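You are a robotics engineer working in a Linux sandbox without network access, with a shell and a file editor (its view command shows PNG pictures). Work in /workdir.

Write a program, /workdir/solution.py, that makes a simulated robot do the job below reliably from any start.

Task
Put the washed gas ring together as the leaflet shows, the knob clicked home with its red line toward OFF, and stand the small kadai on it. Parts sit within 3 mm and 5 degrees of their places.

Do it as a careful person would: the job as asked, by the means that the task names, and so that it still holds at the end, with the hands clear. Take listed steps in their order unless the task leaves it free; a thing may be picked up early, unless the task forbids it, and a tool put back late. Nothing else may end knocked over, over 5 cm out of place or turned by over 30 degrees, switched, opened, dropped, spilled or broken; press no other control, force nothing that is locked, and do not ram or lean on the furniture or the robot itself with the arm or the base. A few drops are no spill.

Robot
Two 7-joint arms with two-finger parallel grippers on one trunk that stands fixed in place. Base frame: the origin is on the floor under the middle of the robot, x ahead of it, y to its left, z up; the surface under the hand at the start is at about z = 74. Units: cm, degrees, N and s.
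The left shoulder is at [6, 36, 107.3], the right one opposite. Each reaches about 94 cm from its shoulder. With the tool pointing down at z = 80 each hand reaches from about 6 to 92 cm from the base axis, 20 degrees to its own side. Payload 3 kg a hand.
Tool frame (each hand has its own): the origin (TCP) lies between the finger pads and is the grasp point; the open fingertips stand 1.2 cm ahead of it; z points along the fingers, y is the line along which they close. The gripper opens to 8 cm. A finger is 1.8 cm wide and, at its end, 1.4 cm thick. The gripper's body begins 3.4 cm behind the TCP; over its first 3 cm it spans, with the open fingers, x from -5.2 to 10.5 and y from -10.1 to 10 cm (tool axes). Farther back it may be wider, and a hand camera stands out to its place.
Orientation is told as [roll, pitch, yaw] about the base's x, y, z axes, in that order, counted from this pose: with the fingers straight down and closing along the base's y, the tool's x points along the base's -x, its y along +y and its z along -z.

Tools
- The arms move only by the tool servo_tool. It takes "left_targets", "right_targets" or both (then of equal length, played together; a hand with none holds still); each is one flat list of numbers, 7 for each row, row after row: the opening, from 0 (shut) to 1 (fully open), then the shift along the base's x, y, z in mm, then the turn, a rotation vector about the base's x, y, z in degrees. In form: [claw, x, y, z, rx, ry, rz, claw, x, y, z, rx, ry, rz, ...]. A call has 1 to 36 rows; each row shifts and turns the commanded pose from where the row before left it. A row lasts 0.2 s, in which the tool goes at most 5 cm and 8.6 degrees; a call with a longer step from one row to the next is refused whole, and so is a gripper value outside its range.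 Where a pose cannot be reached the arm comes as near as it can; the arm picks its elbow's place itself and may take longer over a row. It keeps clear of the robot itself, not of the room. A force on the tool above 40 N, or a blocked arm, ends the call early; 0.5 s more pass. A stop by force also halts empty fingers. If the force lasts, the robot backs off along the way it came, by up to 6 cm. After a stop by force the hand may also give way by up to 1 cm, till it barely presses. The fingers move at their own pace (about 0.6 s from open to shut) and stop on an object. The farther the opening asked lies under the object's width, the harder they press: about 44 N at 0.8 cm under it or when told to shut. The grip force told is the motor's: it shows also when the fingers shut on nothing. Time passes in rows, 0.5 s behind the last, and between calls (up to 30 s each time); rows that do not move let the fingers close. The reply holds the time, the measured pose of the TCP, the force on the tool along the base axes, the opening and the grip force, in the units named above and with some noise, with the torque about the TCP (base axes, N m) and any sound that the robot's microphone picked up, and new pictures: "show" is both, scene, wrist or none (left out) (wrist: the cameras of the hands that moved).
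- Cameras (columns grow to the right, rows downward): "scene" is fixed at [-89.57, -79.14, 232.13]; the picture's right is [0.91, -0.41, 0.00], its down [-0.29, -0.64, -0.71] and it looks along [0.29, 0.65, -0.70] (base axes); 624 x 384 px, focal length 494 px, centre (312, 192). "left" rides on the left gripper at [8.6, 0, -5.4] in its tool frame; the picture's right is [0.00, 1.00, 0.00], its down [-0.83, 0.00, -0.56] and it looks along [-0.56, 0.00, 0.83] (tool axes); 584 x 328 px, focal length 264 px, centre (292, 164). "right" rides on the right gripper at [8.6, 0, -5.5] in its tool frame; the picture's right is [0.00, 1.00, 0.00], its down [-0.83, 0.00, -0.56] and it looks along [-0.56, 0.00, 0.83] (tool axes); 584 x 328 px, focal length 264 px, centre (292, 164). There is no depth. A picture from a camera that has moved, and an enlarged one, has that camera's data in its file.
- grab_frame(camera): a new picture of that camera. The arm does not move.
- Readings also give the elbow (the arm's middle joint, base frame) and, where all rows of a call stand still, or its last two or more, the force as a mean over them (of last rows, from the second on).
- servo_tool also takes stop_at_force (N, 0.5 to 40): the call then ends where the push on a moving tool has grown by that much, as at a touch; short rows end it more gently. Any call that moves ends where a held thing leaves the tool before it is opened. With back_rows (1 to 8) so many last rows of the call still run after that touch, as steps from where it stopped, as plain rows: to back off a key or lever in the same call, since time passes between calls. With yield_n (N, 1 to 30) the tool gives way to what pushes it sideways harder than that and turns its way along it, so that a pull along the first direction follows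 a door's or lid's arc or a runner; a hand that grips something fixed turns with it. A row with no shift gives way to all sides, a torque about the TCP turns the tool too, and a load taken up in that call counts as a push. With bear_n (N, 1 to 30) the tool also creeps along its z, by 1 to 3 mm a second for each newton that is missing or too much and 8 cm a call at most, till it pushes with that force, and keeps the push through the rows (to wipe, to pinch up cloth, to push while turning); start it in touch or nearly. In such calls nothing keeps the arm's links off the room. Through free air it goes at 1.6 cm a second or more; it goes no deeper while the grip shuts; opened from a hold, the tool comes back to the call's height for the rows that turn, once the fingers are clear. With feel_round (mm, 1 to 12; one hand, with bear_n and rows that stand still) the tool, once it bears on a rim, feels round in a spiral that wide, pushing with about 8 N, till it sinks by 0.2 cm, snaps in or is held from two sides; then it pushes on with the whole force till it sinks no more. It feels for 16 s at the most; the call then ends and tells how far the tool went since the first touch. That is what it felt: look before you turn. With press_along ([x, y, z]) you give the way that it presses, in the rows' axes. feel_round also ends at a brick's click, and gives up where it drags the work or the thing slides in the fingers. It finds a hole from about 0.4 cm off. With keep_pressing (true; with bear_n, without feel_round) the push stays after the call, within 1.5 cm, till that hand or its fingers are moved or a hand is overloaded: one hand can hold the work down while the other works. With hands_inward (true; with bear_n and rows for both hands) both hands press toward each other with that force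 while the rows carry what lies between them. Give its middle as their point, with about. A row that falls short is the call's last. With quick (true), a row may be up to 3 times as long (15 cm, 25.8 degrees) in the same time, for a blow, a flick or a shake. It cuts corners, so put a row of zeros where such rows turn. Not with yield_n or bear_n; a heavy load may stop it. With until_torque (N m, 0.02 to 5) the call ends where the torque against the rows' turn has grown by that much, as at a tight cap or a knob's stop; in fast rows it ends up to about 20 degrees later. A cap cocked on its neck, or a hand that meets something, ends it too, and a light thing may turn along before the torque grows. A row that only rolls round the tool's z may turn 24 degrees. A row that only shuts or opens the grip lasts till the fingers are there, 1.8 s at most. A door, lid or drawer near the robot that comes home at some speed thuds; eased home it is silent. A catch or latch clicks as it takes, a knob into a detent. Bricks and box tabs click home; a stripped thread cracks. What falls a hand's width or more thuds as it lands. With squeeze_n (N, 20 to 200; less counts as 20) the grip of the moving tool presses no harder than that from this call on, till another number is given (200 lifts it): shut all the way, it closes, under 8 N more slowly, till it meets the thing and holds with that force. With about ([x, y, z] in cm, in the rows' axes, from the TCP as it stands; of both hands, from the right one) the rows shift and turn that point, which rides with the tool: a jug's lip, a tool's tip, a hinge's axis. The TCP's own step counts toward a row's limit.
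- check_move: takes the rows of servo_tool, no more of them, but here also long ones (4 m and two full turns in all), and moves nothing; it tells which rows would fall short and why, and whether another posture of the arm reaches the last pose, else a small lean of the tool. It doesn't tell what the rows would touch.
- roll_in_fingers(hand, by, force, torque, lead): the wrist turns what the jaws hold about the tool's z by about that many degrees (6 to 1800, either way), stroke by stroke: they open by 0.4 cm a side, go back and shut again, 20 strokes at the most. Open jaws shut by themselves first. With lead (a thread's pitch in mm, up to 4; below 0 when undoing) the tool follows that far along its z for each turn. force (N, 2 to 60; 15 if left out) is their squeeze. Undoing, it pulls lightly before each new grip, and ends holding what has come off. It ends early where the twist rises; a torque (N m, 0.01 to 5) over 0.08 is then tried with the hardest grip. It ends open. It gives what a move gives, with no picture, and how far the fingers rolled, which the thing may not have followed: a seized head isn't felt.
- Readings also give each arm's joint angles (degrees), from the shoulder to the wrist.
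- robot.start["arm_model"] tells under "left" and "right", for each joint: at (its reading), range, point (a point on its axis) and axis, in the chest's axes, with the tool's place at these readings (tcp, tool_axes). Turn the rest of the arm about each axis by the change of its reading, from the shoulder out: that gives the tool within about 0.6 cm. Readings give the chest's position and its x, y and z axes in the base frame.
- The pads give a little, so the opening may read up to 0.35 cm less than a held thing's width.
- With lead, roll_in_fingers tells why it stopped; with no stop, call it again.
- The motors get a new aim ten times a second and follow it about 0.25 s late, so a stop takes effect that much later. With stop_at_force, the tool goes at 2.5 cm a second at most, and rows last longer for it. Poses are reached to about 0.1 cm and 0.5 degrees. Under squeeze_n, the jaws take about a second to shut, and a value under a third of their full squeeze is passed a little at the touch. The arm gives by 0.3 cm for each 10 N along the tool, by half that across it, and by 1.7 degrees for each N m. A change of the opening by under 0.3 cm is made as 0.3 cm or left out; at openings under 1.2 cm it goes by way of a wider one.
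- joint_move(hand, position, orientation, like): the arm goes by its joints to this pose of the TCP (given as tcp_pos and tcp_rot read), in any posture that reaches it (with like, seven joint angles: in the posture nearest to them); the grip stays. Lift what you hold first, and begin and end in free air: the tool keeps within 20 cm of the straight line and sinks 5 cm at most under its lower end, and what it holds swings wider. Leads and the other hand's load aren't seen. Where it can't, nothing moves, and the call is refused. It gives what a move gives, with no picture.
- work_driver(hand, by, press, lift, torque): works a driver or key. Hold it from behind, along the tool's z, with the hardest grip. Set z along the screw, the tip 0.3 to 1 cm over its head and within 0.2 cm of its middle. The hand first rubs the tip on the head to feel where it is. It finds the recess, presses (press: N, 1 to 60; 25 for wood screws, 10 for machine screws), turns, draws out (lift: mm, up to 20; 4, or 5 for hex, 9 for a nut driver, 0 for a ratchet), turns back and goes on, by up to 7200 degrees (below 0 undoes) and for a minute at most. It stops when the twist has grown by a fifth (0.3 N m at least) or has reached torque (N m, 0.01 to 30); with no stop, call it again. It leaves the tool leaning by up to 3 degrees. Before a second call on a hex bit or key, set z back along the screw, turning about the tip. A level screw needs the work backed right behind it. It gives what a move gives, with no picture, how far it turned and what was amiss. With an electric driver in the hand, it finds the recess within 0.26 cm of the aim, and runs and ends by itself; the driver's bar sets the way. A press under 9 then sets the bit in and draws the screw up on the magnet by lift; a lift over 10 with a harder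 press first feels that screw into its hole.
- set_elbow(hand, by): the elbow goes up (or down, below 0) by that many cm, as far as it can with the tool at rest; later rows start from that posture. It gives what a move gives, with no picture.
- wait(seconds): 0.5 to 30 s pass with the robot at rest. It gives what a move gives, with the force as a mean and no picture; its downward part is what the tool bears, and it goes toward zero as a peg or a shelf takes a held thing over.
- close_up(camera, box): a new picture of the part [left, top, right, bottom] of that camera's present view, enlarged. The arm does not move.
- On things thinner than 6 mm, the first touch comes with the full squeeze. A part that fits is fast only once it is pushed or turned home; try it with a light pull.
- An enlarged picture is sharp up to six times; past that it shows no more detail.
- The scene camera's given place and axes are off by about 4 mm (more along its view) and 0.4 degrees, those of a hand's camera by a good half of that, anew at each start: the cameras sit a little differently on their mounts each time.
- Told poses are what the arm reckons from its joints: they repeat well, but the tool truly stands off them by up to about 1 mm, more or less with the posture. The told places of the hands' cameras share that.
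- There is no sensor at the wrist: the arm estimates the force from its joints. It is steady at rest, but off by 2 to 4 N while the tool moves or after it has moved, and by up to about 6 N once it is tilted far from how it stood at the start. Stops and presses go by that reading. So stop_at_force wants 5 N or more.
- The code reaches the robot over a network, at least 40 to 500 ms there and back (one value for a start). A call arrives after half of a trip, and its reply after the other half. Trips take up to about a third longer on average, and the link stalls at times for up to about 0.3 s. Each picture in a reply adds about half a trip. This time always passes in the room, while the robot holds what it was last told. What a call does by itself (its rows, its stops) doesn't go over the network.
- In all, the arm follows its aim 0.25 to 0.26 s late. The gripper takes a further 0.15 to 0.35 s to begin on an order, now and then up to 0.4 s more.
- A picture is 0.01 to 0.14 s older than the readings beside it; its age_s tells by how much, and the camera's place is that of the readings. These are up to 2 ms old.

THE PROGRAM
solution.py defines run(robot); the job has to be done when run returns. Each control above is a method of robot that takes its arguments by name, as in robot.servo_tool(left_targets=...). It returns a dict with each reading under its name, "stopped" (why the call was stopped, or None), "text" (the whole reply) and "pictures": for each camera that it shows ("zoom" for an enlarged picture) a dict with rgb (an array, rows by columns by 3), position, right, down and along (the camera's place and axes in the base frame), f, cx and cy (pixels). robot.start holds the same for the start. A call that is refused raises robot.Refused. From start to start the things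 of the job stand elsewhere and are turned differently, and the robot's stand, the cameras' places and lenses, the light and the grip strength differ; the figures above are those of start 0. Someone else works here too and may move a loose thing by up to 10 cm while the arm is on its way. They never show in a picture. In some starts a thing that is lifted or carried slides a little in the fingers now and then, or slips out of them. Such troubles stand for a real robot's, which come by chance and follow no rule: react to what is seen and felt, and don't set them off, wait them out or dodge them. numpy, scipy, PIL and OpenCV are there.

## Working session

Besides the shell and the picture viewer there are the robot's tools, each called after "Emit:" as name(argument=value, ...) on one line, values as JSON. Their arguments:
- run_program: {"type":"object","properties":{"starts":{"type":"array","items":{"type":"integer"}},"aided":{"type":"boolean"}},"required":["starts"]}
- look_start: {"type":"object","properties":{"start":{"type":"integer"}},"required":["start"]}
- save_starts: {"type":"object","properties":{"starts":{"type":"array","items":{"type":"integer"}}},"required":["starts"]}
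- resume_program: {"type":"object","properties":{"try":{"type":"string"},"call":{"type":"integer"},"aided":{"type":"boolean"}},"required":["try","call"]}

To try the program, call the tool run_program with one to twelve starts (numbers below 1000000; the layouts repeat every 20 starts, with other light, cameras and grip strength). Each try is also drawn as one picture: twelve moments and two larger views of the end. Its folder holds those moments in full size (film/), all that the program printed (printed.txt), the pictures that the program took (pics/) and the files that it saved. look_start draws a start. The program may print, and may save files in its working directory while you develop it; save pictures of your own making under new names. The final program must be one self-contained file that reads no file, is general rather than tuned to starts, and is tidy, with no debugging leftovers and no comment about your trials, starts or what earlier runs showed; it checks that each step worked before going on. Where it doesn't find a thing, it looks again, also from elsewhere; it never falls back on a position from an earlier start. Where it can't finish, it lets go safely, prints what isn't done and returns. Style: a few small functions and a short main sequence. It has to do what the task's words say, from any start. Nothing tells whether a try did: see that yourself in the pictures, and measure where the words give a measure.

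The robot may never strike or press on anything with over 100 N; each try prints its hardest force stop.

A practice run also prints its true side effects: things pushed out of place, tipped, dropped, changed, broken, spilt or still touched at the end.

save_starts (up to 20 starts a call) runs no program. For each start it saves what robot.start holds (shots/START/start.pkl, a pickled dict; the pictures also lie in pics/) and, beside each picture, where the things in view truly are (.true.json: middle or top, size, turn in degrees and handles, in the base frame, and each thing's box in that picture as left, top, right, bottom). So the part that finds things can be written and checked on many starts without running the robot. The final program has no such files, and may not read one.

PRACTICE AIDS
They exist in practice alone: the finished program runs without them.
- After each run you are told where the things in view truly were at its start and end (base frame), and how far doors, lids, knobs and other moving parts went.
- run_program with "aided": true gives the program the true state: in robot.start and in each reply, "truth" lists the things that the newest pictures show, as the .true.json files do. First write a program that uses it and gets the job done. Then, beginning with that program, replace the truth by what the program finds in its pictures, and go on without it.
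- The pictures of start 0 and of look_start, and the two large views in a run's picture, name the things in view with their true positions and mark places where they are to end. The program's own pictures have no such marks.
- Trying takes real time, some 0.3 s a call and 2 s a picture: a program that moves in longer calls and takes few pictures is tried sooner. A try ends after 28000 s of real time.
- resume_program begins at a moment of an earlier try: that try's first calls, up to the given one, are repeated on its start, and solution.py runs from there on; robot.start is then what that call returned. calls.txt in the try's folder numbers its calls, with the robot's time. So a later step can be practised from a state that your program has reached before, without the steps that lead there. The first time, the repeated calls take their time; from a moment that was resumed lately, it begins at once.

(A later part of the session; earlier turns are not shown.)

View /workdir/pics/m_scene0.png

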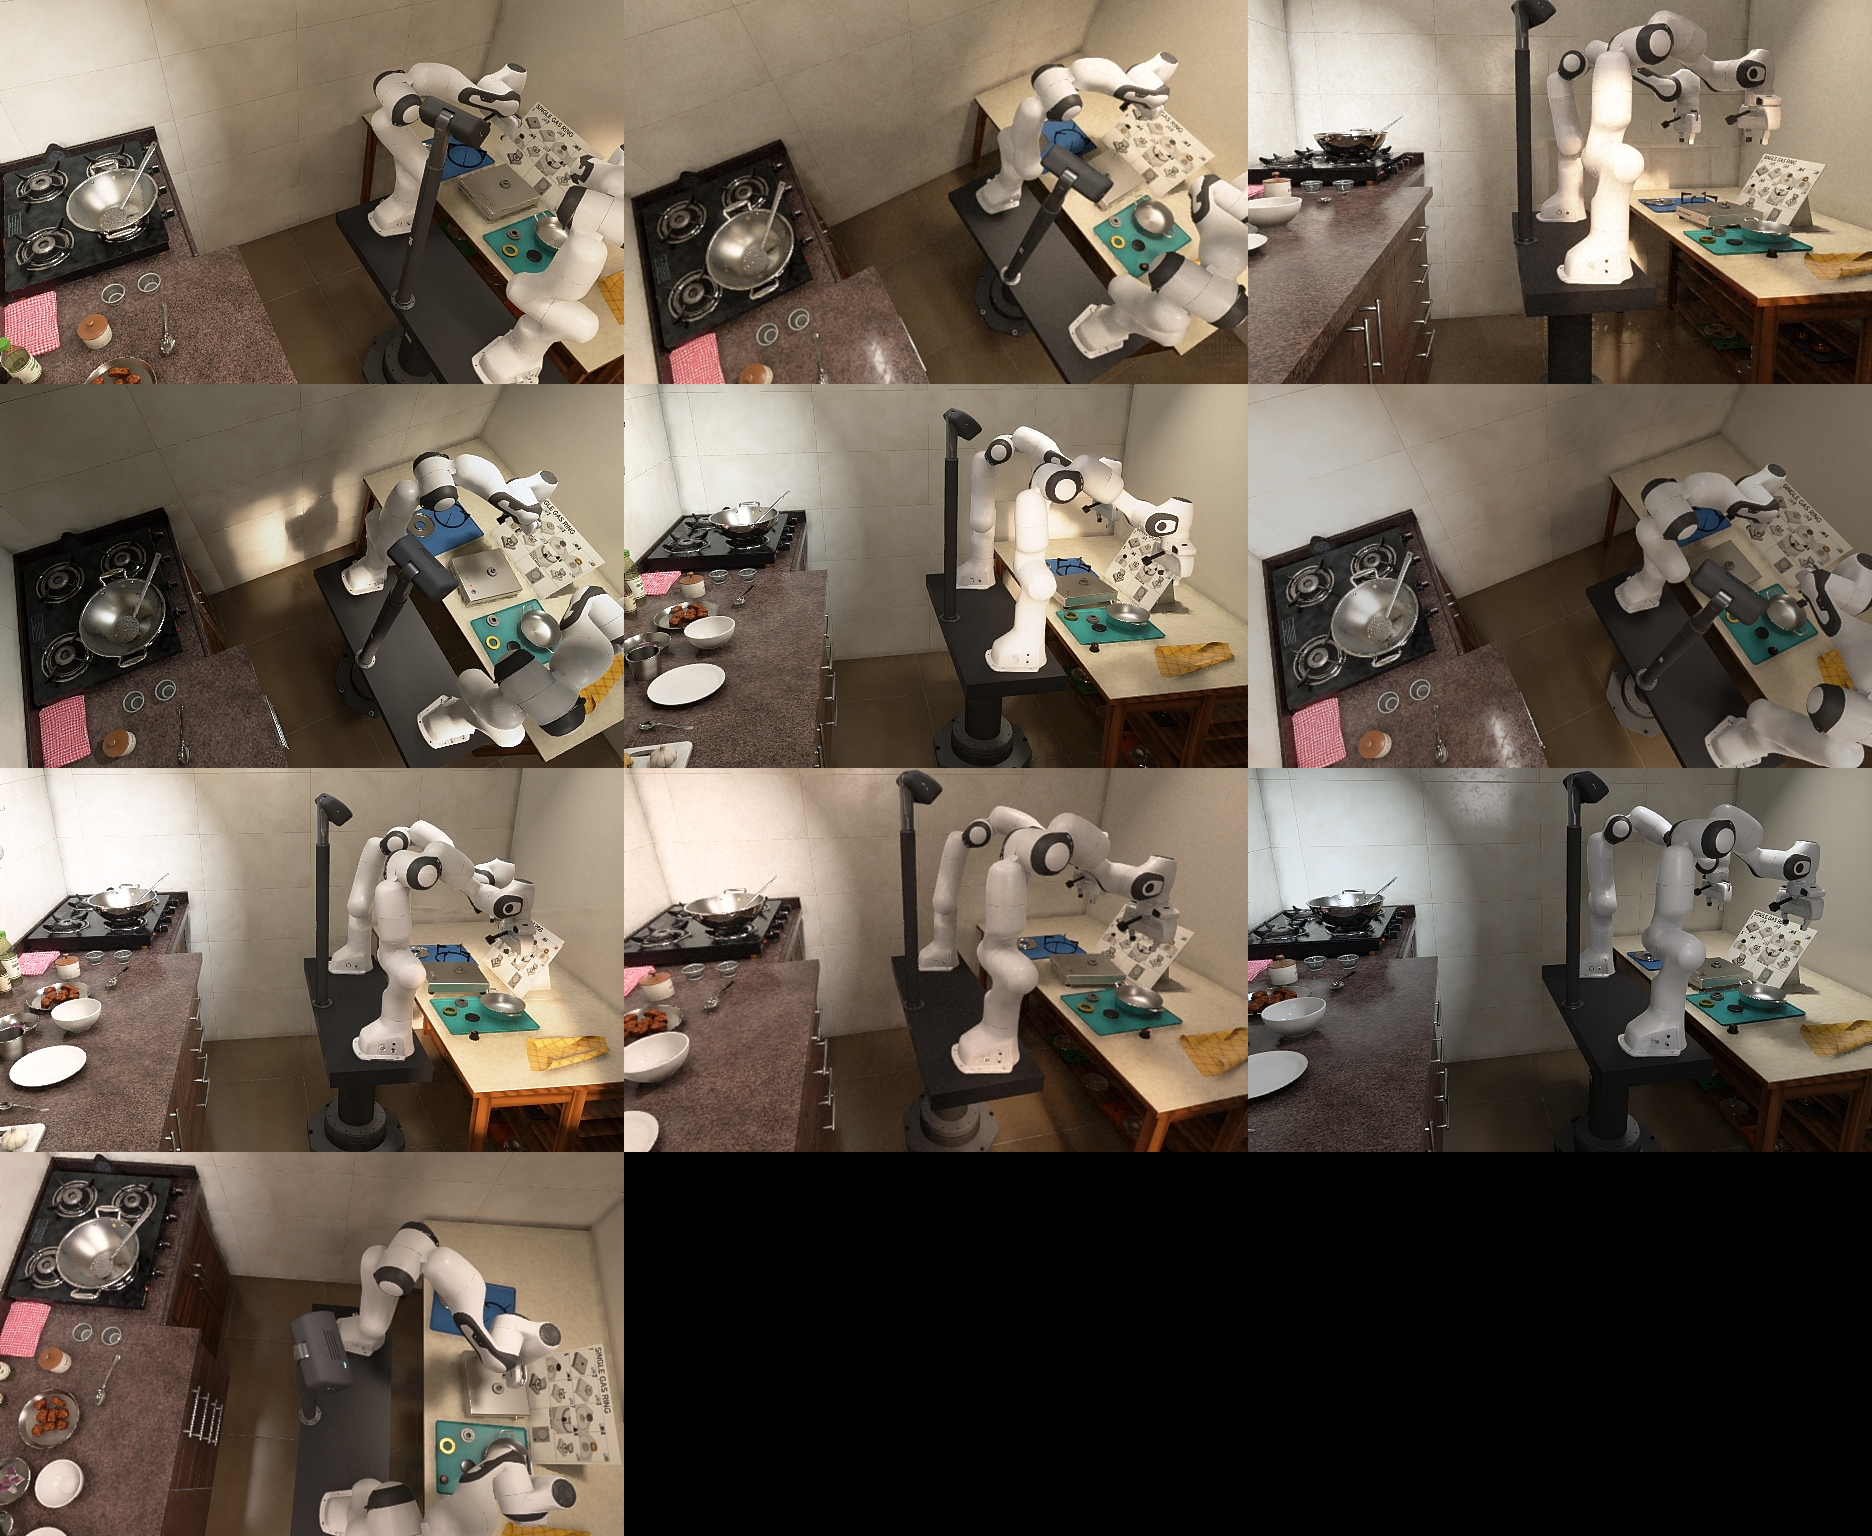

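View /workdir/pics/m_left0.png

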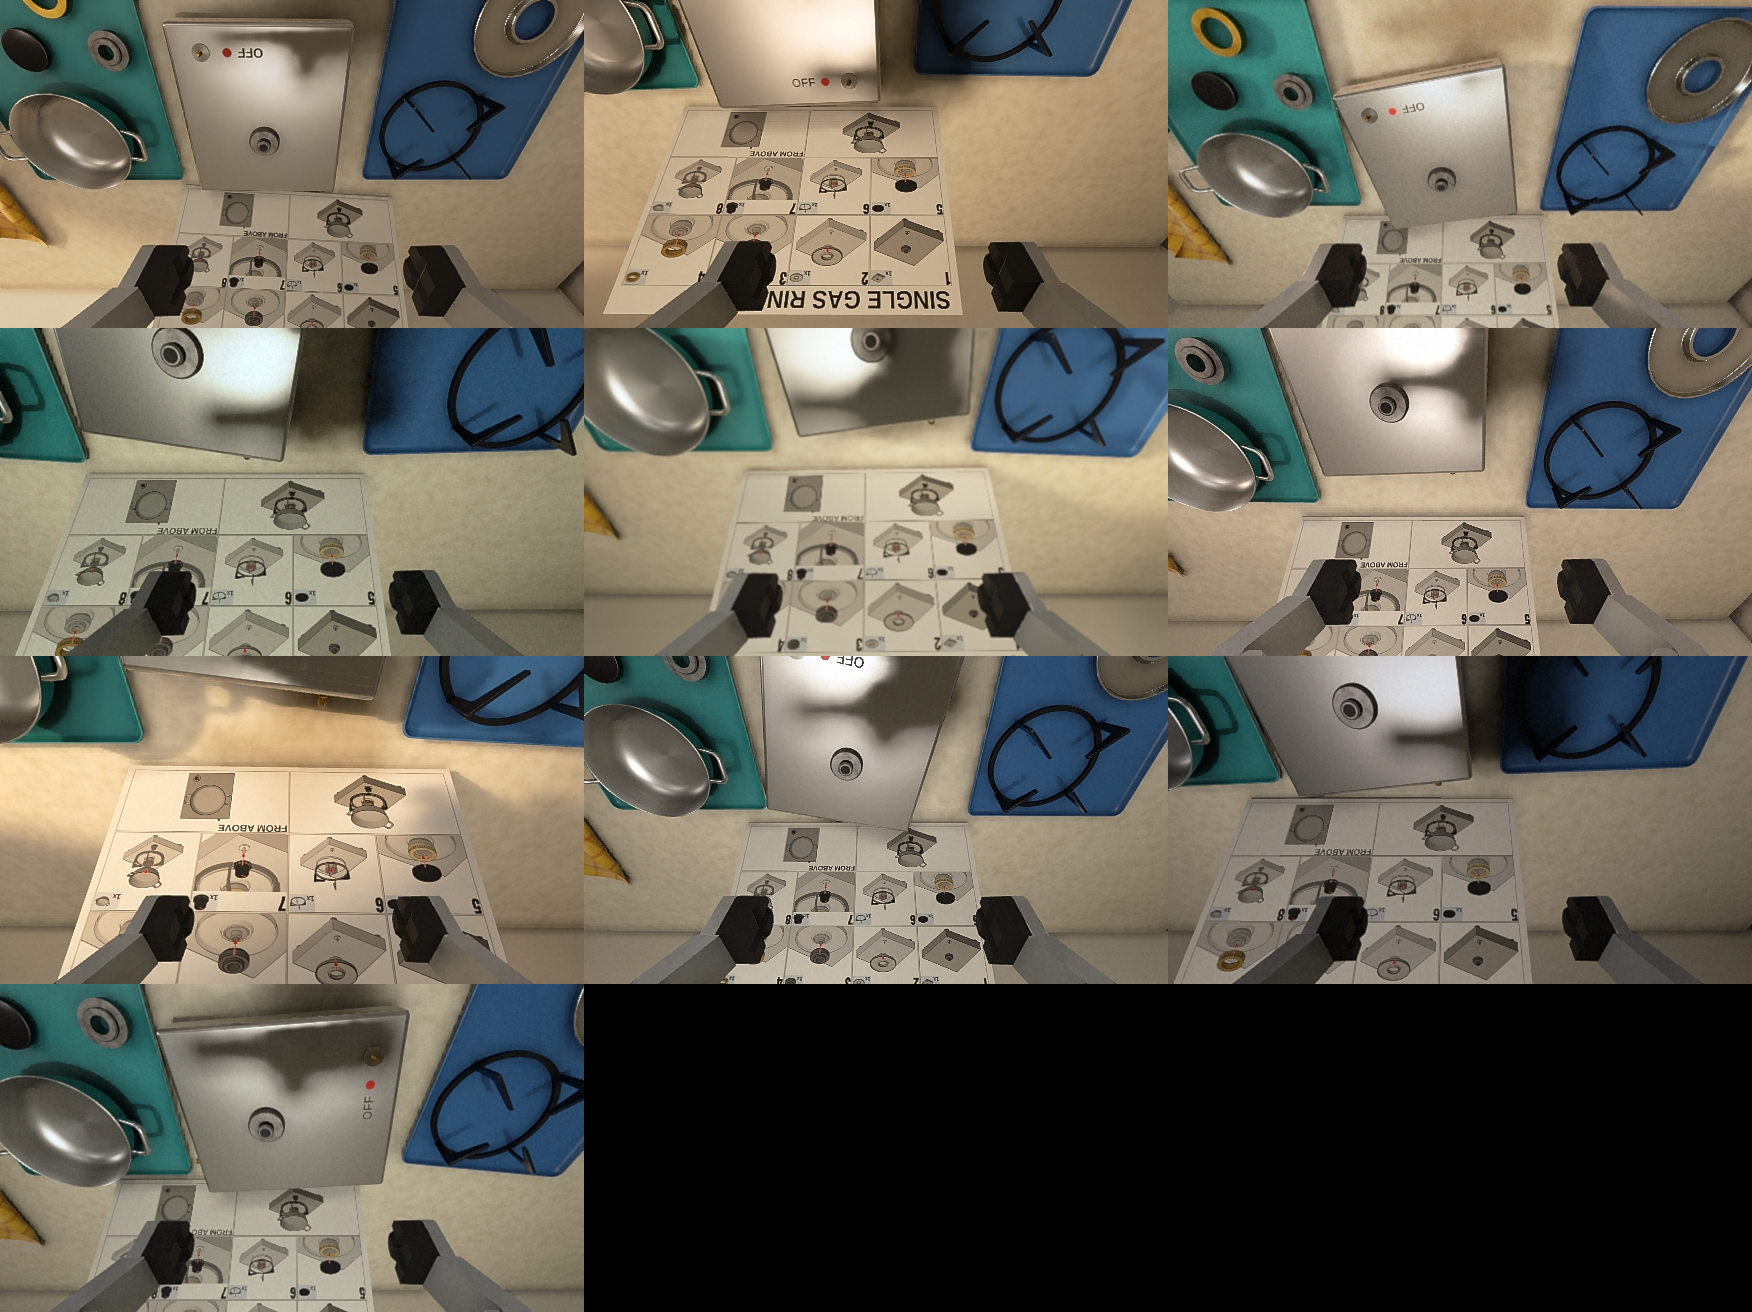

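```bash
cd /workdir; cat > solution.py <<'EOF'
import numpy as np
def run(robot):
    r=robot.start
    print(r.keys())
    for t in r.get('truth',[]): print(t)
    r=robot.servo_tool(left_targets=[1,0,-20,0,0,-5,0]*5+[1,0,0,0,0,0,0],show='wrist')
    print(r['text'])
    for box in ([100,60,490,280],[140,60,300,150],[280,60,440,150],[120,130,300,230],[280,130,460,230],[100,200,300,310],[280,200,480,310]):
        z=robot.close_up(camera='left',box=box)
        print(z['text'],z['pictures']['zoom']['rgb'].shape,{k:v for k,v in z['pictures']['zoom'].items() if k!='rgb'})
EOF
```

```text
(no output)
```

Emit:
run_program(starts=[1], aided=true)

```text
start 1: the program ran to its end; ended at 3 s after 8 calls; force stops 0; side effects: none; picture: runs/002_start1/film.png
truly, at the start (base frame, cm): single gas ring middle [52.9, 17.3, 78.2], turned 92.0 degrees; round drip tray middle [35.8, 53.9, 75.0], turned -91.0 degrees; grey burner base middle [40.6, -2.6, 75.5], turned 111.0 degrees; brass flame ring middle [34.9, -10.8, 75.0], turned -88.0 degrees; black burner top middle [42.1, -16.6, 75.1], turned -88.0 degrees; four prong pot rest middle [52.5, 44.9, 77.4], turned -91.0 degrees; small aluminium kadai middle [55.9, -9.6, 77.5], turned -90.0 degrees; black gas ring knob middle [37.2, -25.2, 75.6], turned -12.0 degrees; gas ring leaflet middle [78.0, 18.0, 87.3], turned -90.0 degrees; teal drying tray middle [47.5, -13.2, 74.6], turned -88.0 degrees; blue drying tray middle [45.0, 48.6, 74.6], turned -91.0 degrees; yellow napkin middle [66.1, -41.0, 74.6], its own corners [[58.6, -40.8, 74.1], [48.4, -50.4, 74.2], [67.1, -34.8, 74.2], [85.5, -34.3, 74.9]], 54% lying open
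truly, at the end (base frame, cm): single gas ring middle [52.9, 17.3, 78.2], turned 92.0 degrees; round drip tray middle [35.8, 53.9, 75.0], turned -91.0 degrees; grey burner base middle [40.6, -2.6, 75.5], turned 111.0 degrees; brass flame ring middle [34.9, -10.8, 75.0], turned -88.0 degrees; black burner top middle [42.1, -16.6, 75.1], turned -88.0 degrees; four prong pot rest middle [52.5, 44.9, 77.4], turned -91.0 degrees; small aluminium kadai middle [55.9, -9.6, 77.5], turned -90.0 degrees; black gas ring knob middle [37.2, -25.2, 75.6], turned -12.0 degrees; gas ring leaflet middle [78.0, 18.0, 87.3], turned -90.0 degrees; teal drying tray middle [47.5, -13.2, 74.6], turned -88.0 degrees; yellow napkin middle [66.1, -41.0, 74.6], its own corners [[58.6, -40.8, 74.1], [48.4, -50.4, 74.2], [67.1, -34.8, 74.2], [85.5, -34.3, 74.9]], 54% lying open
34.1, 139.79]
right_tcp_pos: [46.82, -21.93, 110.15]
right_tcp_rot: [0.1, 0.1, -0.1]
right_force: [0.1, -0.3, -0.3]
right_ft_torque: [0.02, 0.03, 0.01]
right_grip_width: 7.99
right_grasp_force: 0.0
right_joint angles: [10.6, -21.6, 7.7, 136.6, 3.2, 65.0, 16.5]
right_elbow: [1.81, -35.71, 139.71]
left joints allow a turn about the tool's z of: [240.0, -90.0]
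chest position: [-0.0, 0.0, 107.3]
chest axes: [[1.0, 0.0, 0.0], [0.0, 1.0, 0.0], [0.0, 0.0, 1.0]]
1.49 times; it has an f, cx and cy of its own (328, 584, 3) {'position': array([ 49.68,  19.  , 112.39]), 'right': array([3.0e-04, 1.0e+00, 3.2e-03]), 'down': array([ 0.5147, -0.0029,  0.8574]), 'along': array([ 0.8574,  0.0014, -0.5147]), 'f': 393.9, 'cx': 287.5, 'cy': 155.1, 'age_s': 0.02}
3.64 times; it has an f, cx and cy of its own (328, 584, 3) {'position': array([ 49.67,  19.  , 112.4 ]), 'right': array([3.0e-04, 1.0e+00, 3.1e-03]), 'down': array([ 0.5148, -0.0029,  0.8573]), 'along': array([ 0.8573,  0.0013, -0.5148]), 'f': 963.0, 'cx': 554.4, 'cy': 379.0, 'age_s': 0.039}
3.64 times; it has an f, cx and cy of its own (328, 584, 3) {'position': array([ 49.68,  19.01, 112.39]), 'right': array([3.e-04, 1.e+00, 3.e-03]), 'down': array([ 0.515 , -0.0028,  0.8573]), 'along': array([ 0.8573,  0.0013, -0.515 ]), 'f': 963.0, 'cx': 44.2, 'cy': 379.0, 'age_s': 0.035}
3.24 times; it has an f, cx and cy of its own (328, 584, 3) {'position': array([ 49.68,  19.  , 112.4 ]), 'right': array([3.e-04, 1.e+00, 3.e-03]), 'down': array([ 0.515 , -0.0028,  0.8572]), 'along': array([ 0.8572,  0.0013, -0.515 ]), 'f': 857.3, 'cx': 558.0, 'cy': 112.1, 'age_s': 0.045}
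3.24 times; it has an f, cx and cy of its own (328, 584, 3) {'position': array([ 49.68,  19.  , 112.4 ]), 'right': array([3.e-04, 1.e+00, 3.e-03]), 'down': array([ 0.5151, -0.0028,  0.8572]), 'along': array([ 0.8572,  0.0013, -0.5151]), 'f': 857.3, 'cx': 38.9, 'cy': 112.1, 'age_s': 0.031}
2.92 times; it has an f, cx and cy of its own (328, 584, 3) {'position': array([ 49.68,  19.01, 112.4 ]), 'right': array([3.e-04, 1.e+00, 3.e-03]), 'down': array([ 0.5151, -0.0028,  0.8572]), 'along': array([ 0.8572,  0.0013, -0.5151]), 'f': 771.6, 'cx': 560.6, 'cy': -101.7, 'age_s': 0.028}
2.92 times; it has an f, cx and cy of its own (328, 584, 3) {'position': array([ 49.68,  19.01, 112.4 ]), 'right': array([3.e-04, 1.e+00, 3.e-03]), 'down': array([ 0.5152, -0.0028,  0.8571]), 'along': array([ 0.8571,  0.0013, -0.5152]), 'f': 771.6, 'cx': 35.0, 'cy': -101.7, 'age_s': 0.047}
```

Emit:
look_start(start=9)

```text
t: 0.0
left_tcp_pos: [49.92, 18.79, 103.81]
left_tcp_rot: [0.0, 0.0, 0.0]
left_force: [0.0, 0.0, 0.0]
left_ft_torque: [0.0, 0.0, 0.0]
left_grip_width: 7.99
left_grasp_force: 0.0
left_joint angles: [15.2, -10.7, 6.0, 135.8, 1.4, 54.8, 20.3]
left_elbow: [7.9, 34.6, 139.91]
right_tcp_pos: [50.09, -22.64, 101.86]
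right_tcp_rot: [0.0, 0.0, 0.1]
right_force: [0.0, 0.0, 0.0]
right_ft_torque: [0.0, 0.0, 0.0]
right_grip_width: 7.99
right_grasp_force: 0.1
right_joint angles: [10.1, -11.2, 6.6, 139.4, 1.6, 51.6, 15.5]
right_elbow: [7.7, -34.71, 139.9]
chest position: [0.02, -0.0, 107.29]
chest axes: [[1.0, 0.0004, 0.0], [-0.0004, 1.0, 0.0], [0.0, 0.0, 1.0]]
pictures: runs/003_start9/pics/000_scene.png, runs/003_start9/pics/000_right.png, runs/003_start9/pics/000_left.png
```

```bash
cd /workdir; ls runs/002_start1 runs/002_start1/pics; head -30 runs/002_start1/printed.txt | cut -c1-600; cat runs/002_start1/calls.txt | cut -c1-200; python3 -c "
from PIL import Image
import glob
fs=sorted(glob.glob('runs/002_start1/pics/*zoom*.png'))
print(fs)
M=Image.new('RGB',(584*2,328*3))
for k,f in enumerate(fs[1:]):
    M.paste(Image.open(f),((k%2)*584,(k//2)*328))
M.rotate(180).save('pics/leaf.png')
"
```

```text
runs/002_start1:
calls.txt
film
film.png
pics
printed.txt
solution.py

runs/002_start1/pics:
000_left.json
000_left.png
000_right.json
000_right.png
000_scene.json
000_scene.png
001_left.json
001_left.png
002_zoom.json
002_zoom.png
003_zoom.json
003_zoom.png
004_zoom.json
004_zoom.png
005_zoom.json
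005_zoom.png
006_zoom.json
006_zoom.png
007_zoom.json
007_zoom.png
008_zoom.json
008_zoom.png
dict_keys(['stopped', 'text', 't', 'left_tcp_pos', 'left_tcp_rot', 'left_force', 'left_ft_torque', 'left_grip_width', 'left_grasp_force', 'left_joint angles', 'left_elbow', 'right_tcp_pos', 'right_tcp_rot', 'right_force', 'right_ft_torque', 'right_grip_width', 'right_grasp_force', 'right_joint angles', 'right_elbow', 'chest position', 'chest axes', 'truth', 'pictures', 'arm_model'])
{'name': 'single gas ring', 'centre': [52.9, 17.3, 78.2], 'size': [23.6, 26.6, 8.4], 'yaw': 92.0, 'tilt': 0, 'foot_top_z': [74.0, 82.4]}
{'name': 'round drip tray', 'centre': [35.8, 53.9, 75.0], 'size': [15.2, 15.2, 1.2], 'yaw': -91.0, 'tilt': 0, 'foot_top_z': [74.4, 75.5]}
{'name': 'grey burner base', 'centre': [40.6, -2.6, 75.5], 'size': [5.4, 5.4, 2.2], 'yaw': 111.0, 'tilt': 0, 'foot_top_z': [74.4, 76.6]}
{'name': 'brass flame ring', 'centre': [34.9, -10.8, 75.0], 'size': [5.8, 5.8, 1.3], 'yaw': -88.0, 'tilt': 0, 'foot_top_z': [74.4, 75.7]}
{'name': 'black burner top', 'centre': [42.1, -16.6, 75.1], 'size': [5.9, 5.9, 1.4], 'yaw': -88.0, 'tilt': 0, 'foot_top_z': [74.4, 75.8]}
{'name': 'four prong pot rest', 'centre': [52.5, 44.9, 77.4], 'size': [17.0, 17.0, 6.0], 'yaw': -91.0, 'tilt': 0, 'foot_top_z': [74.4, 80.4]}
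{'name': 'small aluminium kadai', 'centre': [55.9, -9.6, 77.5], 'size': [23.7, 17.4, 6.1], 'yaw': -90.0, 'tilt': 0, 'foot_top_z': [74.4, 80.5]}
{'name': 'black gas ring knob', 'centre': [37.2, -25.2, 75.6], 'size': [3.8, 3.8, 2.4], 'yaw': -12.0, 'tilt': 0, 'foot_top_z': [74.4, 76.8]}
{'name': 'gas ring leaflet', 'centre': [78.0, 18.0, 87.3], 'size': [42.0, 19.3, 26.5], 'yaw': -90.0, 'tilt': 0, 'foot_top_z': [74.0, 100.5]}
{'name': 'teal drying tray', 'centre': [47.5, -13.2, 74.6], 'size': [28.0, 36.0, 1.3], 'yaw': -88.0, 'tilt': 0, 'foot_top_z': [74.0, 75.3]}
{'name': 'blue drying tray', 'centre': [45.0, 48.6, 74.6], 'size': [28.0, 36.0, 1.3], 'yaw': -91.0, 'tilt': 0, 'foot_top_z': [74.0, 75.3]}
{'name': 'yellow napkin', 'centre': [66.1, -41.0, 74.6], 'corners': [[54.4, -35.2, 74.5], [48.4, -50.4, 74.2], [82.0, -42.6, 74.9], [85.5, -34.3, 74.9]], 'top_z': 76.7, 'own_corners': [[58.6, -40.8, 74.1], [48.4, -50.4, 74.2], [67.1, -34.8, 74.2], [85.5, -34.3, 74.9]], 'lies_open': 0.54}
t: 1.8
left_tcp_pos: [59.73, 18.97, 111.01]
left_tcp_rot: [0.2, -24.9, -0.1]
left_force: [0.2, 0.1, 1.0]
left_ft_torque: [-0.14, 0.18, -0.02]
left_grip_width: 7.99
left_grasp_force: 0.0
left_joint angles: [8.0, -9.3, 10.5, 131.1, -10.9, 34.9, 26.4]
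left_elbow: [8.7, 34.1, 139.79]
right_tcp_pos: [46.82, -21.93, 110.15]
right_tcp_rot: [0.1, 0.1, -0.1]
right_force: [0.1, -0.3, -0.3]
right_ft_torque: [0.02, 0.03, 0.01]
right_grip_width: 7.99
right_grasp_force: 0.0
right_joint angles: [10.6, -21.6, 7.7, 136.6, 3.2, 65.0, 16.5]
right_elbow: [1.81, -35.71, 139.71]
1 1.8 s servo_tool
2 1.9 s close_up
3 2.0 s close_up
4 2.1 s close_up
5 2.2 s close_up
6 2.4 s close_up
7 2.5 s close_up
8 2.6 s close_up
['runs/002_start1/pics/002_zoom.png', 'runs/002_start1/pics/003_zoom.png', 'runs/002_start1/pics/004_zoom.png', 'runs/002_start1/pics/005_zoom.png', 'runs/002_start1/pics/006_zoom.png', 'runs/002_start1/pics/007_zoom.png', 'runs/002_start1/pics/008_zoom.png']
```

View /workdir/pics/leaf.png

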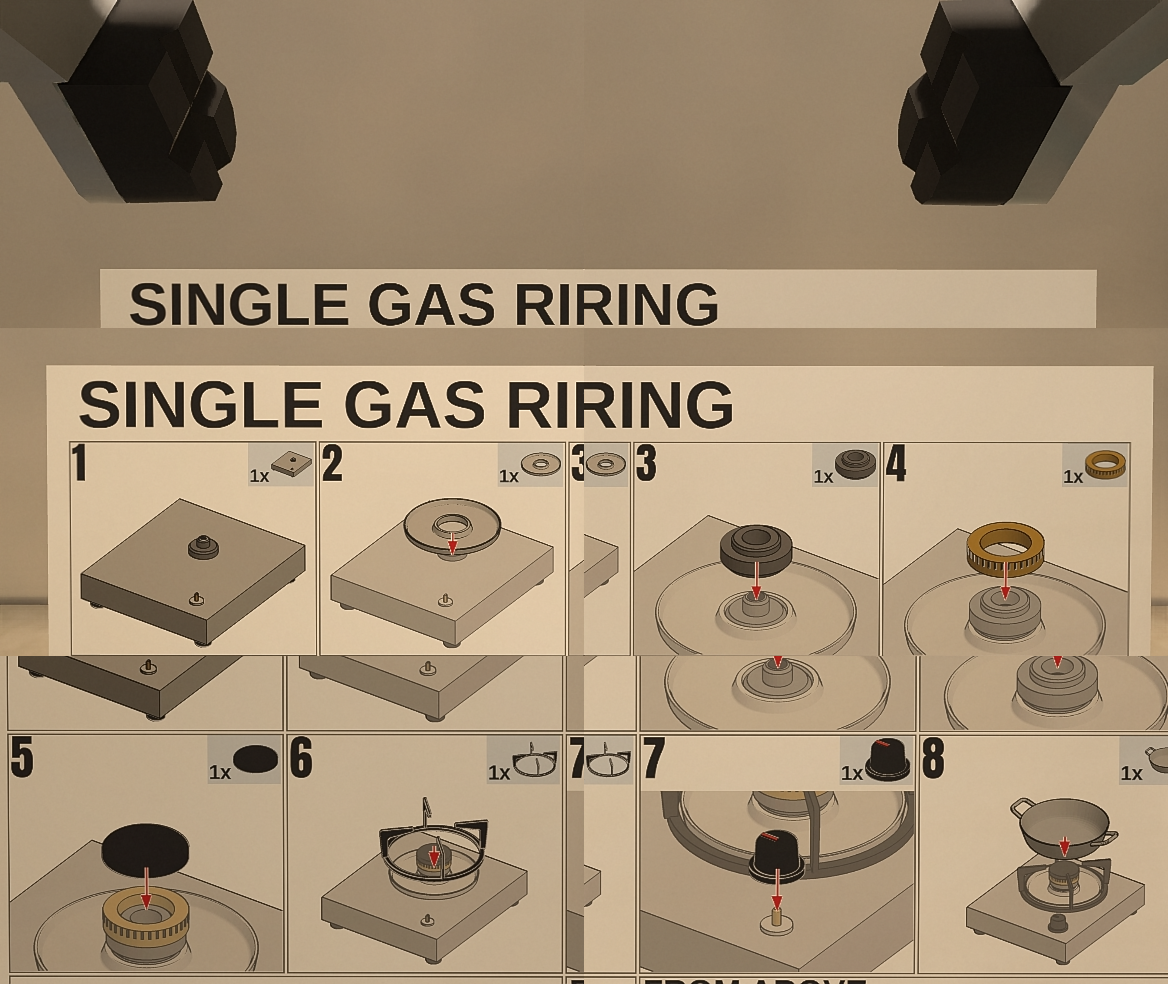

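View /workdir/runs/002_start1/film.png

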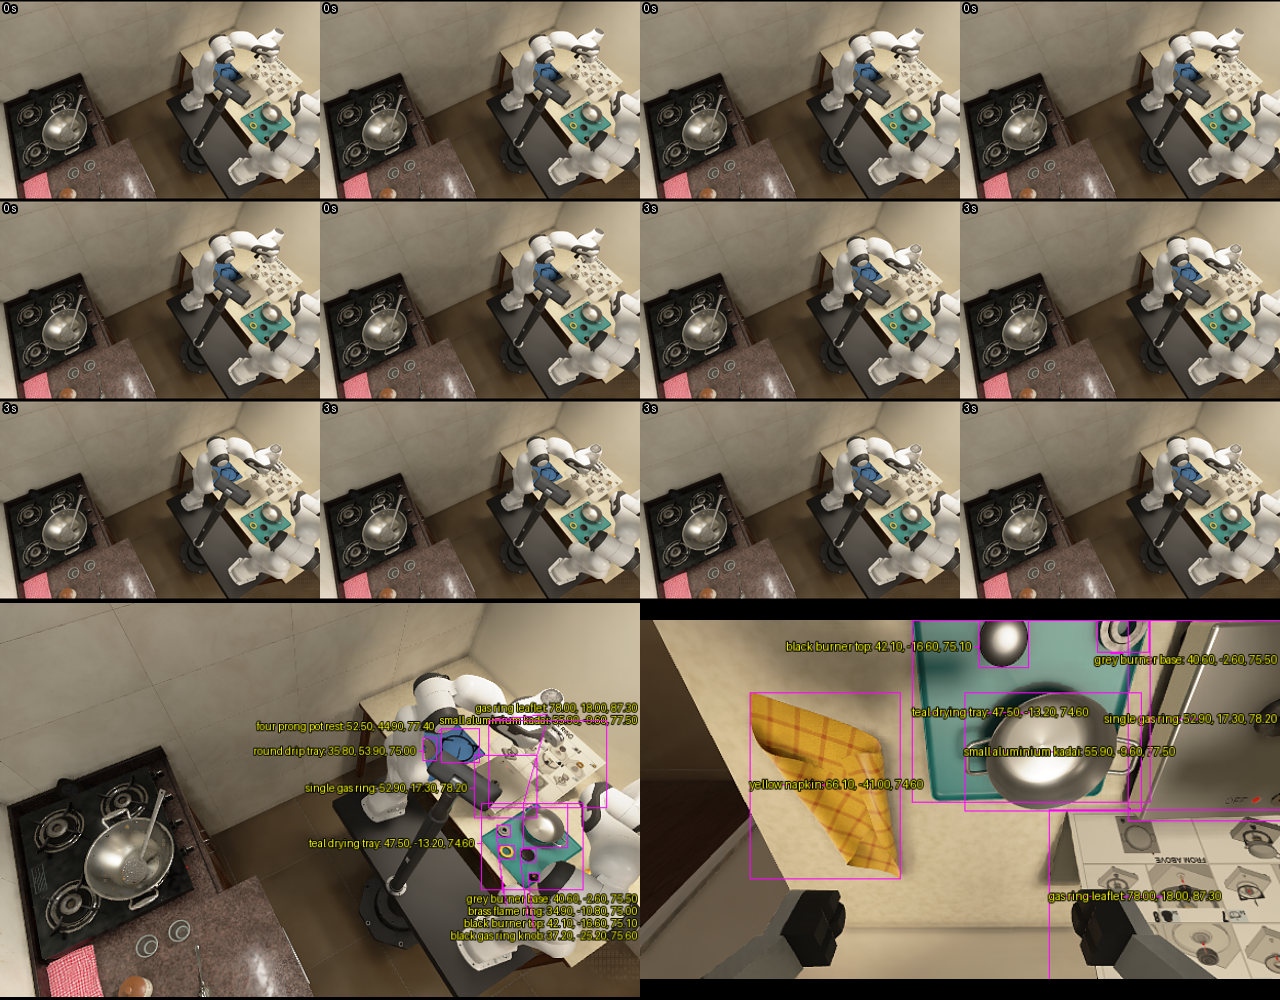

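```bash
cd /workdir; mkdir -p dev; cat > dev/base.py <<'EOF'
import numpy as np, cv2, pickle
from scipy.spatial.transform import Rotation as Rot
R0=np.diag([-1.,1.,-1.])
def rot(roll=0,pitch=0,yaw=0): return Rot.from_euler('xyz',[roll,pitch,yaw],degrees=True).as_matrix()
class Hand:
    def __init__(s,robot,name):
        s.robot=robot; s.name=name; s.claw=1.0; s.take(robot.start)
    def take(s,r):
        s.r=r; s.pos=np.array(r[s.name+'_tcp_pos']); s.R=rot(*r[s.name+'_tcp_rot'])
        s.force=np.array(r[s.name+'_force']); s.width=r[s.name+'_grip_width']
        return r
    def rows(s,rows,**kw):
        rows=list(rows)
        for i in range(0,len(rows),36):
            r=s.take(s.robot.servo_tool(**{s.name+'_targets':[float(v) for row in rows[i:i+36] for v in row]},**kw))
            if r['stopped']: print('STOPPED',r['stopped']); break
        return r
    def go(s,pos,R=None,claw=None,step=3.5,turn=7,**kw):
        if claw is not None: s.claw=claw
        d=np.array(pos,float)-s.pos
        w=np.zeros(3) if R is None else Rot.from_matrix(R@s.R.T).as_rotvec(degrees=True)
        n=int(max(1,np.ceil(np.linalg.norm(d)/step),np.ceil(np.linalg.norm(w)/turn)))
        return s.rows([[s.claw,*(d*10/n),*(w/n)]]*n+[[s.claw,0,0,0,0,0,0]],**kw)
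    def snap(s): return s.robot.grab_frame(camera=s.name)['pictures'][s.name]
    def zoom(s,cam,p,rad):
        u,v=project(cam,p); z=(np.array(p)-cam['position'])@cam['along']; h=max(rad*cam['f']/z,28); w=h*584/328
        b=[int(max(0,u-w)),int(max(0,v-h)),int(min(584,u+w)),int(min(328,v+h))]
        return s.robot.close_up(camera=s.name,box=b)['pictures']['zoom']
    def look(s,p,dist,pitch=0,yaw=0,roll=0):
        R=rot(roll,pitch,yaw); T=R@R0
        c=np.array(p)-dist*(T@np.array([-.5617,0,.8273]))
        s.go(c-T@np.array([8.6,0,-5.45]),R)
        return s.snap()
def project(c,P):
    d=np.asarray(P,float)-c['position']; z=d@c['along']
    return np.stack([c['cx']+c['f']*(d@c['right'])/z,c['cy']+c['f']*(d@c['down'])/z],-1)
def truth(r,key):
    for t in r['truth']:
        if key in t['name']: return t
EOF
cat > dev/e1.py <<'EOF'
def run(robot):
    L=Hand(robot,'left'); Rh=Hand(robot,'right'); s=robot.start
    L.go([59.7,19,108],rot(0,-5,0))
    c=L.snap()
    for p in ([70.5,28,77.5],[70.5,8,77.5]):
        L.zoom(c,p,5)
    for p in ([76,23,85],[76,13,85],[76,3,85]): L.zoom(c,p,4.5)
    P=lambda k: np.array(truth(s,k)['centre'])
    # stove
    c=L.look([50.9,17.3,81],24,pitch=20); L.zoom(c,[50.9,17.3,81],3)
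    c=L.look([50.9,17.3,81],20,pitch=-30); L.zoom(c,[50.9,17.3,81],3)
    c=L.look([63,25.3,81],20,pitch=-25); L.zoom(c,[63,25.3,81],2.5)
    c=L.look([63,25.3,81],20,pitch=20); L.zoom(c,[63,25.3,81],2.5)
    L.go(L.pos+[0,0,8])
    for k,d,rad in (('pot rest',28,10),('drip',24,8)):
        c=L.look(P(k),d,pitch=25); L.zoom(c,P(k),rad)
        c=L.look(P(k)+[0,0,0],d,pitch=-25,yaw=60); L.zoom(c,P(k),rad*.7)
        L.go(L.pos+[0,0,8])
    Rh.go([40,-15,100])
    for k,d,rad in (('burner base',20,3),('flame',20,3),('burner top',20,3),('ring knob',20,2.5),('kadai',30,11)):
        c=Rh.look(P(k),d,pitch=25); Rh.zoom(c,P(k),rad)
        c=Rh.look(P(k),d+3,pitch=-25,yaw=0); Rh.zoom(c,P(k),rad*.8)
        Rh.go(Rh.pos+[0,0,8])
EOF
cat dev/base.py dev/e1.py > solution.py
cat > dev/mont.py <<'EOF'
import sys,glob
from PIL import Image, ImageDraw
def mont(fs,out,cols=3,flip=False,scale=1):
    w,h=int(584*scale),int(328*scale)
    M=Image.new('RGB',(w*cols,h*((len(fs)+cols-1)//cols)))
    for k,f in enumerate(fs):
        im=Image.open(f).convert('RGB')
        if flip: im=im.rotate(180)
        im=im.resize((int(im.width*scale),int(im.height*scale)),Image.LANCZOS)
        ImageDraw.Draw(im).text((3,3),f.split('/')[-1],fill=(255,0,255))
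        M.paste(im,((k%cols)*w,(k//cols)*h))
    M.save(out)
if __name__=='__main__':
    mont(sys.argv[3:],sys.argv[1],int(sys.argv[2]),True)
EOF
```

```text
(no output)
```

Emit:
run_program(starts=[1], aided=true)

```text
start 1: the program ran to its end; ended at 62 s after 70 calls; force stops 0; side effects: none; picture: runs/004_start1/film.png
truly, at the start (base frame, cm): single gas ring middle [52.9, 17.3, 78.2], turned 92.0 degrees; round drip tray middle [35.8, 53.9, 75.0], turned -91.0 degrees; grey burner base middle [40.6, -2.6, 75.5], turned 111.0 degrees; brass flame ring middle [34.9, -10.8, 75.0], turned -88.0 degrees; black burner top middle [42.1, -16.6, 75.1], turned -88.0 degrees; four prong pot rest middle [52.5, 44.9, 77.4], turned -91.0 degrees; small aluminium kadai middle [55.9, -9.6, 77.5], turned -90.0 degrees; black gas ring knob middle [37.2, -25.2, 75.6], turned -12.0 degrees; gas ring leaflet middle [78.0, 18.0, 87.3], turned -90.0 degrees; teal drying tray middle [47.5, -13.2, 74.6], turned -88.0 degrees; blue drying tray middle [45.0, 48.6, 74.6], turned -91.0 degrees; yellow napkin middle [66.1, -41.0, 74.6], its own corners [[58.6, -40.8, 74.1], [48.4, -50.4, 74.2], [67.1, -34.8, 74.2], [85.5, -34.3, 74.9]], 54% lying open
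truly, at the end (base frame, cm): single gas ring middle [52.9, 17.3, 78.2], turned 92.0 degrees; round drip tray middle [35.8, 53.9, 75.0], turned -91.0 degrees; grey burner base middle [40.6, -2.6, 75.5], turned 111.0 degrees; black burner top middle [42.1, -16.6, 75.1], turned -88.0 degrees; four prong pot rest middle [52.5, 44.9, 77.4], turned -91.0 degrees; small aluminium kadai middle [55.9, -9.6, 77.5], turned -90.0 degrees; black gas ring knob middle [37.2, -25.2, 75.6], turned -12.0 degrees; blue drying tray middle [45.0, 48.6, 74.6], turned -91.0 degrees; teal drying tray middle [47.5, -13.2, 74.6], turned -88.0 degrees
```

```bash
cd /workdir; z=(runs/004_start1/pics/*zoom.png); echo ${#z[@]}; python3 dev/mont.py pics/a.png 3 ${z[@]:0:9}; python3 dev/mont.py pics/b.png 3 ${z[@]:9:14}
```

```text
23
```

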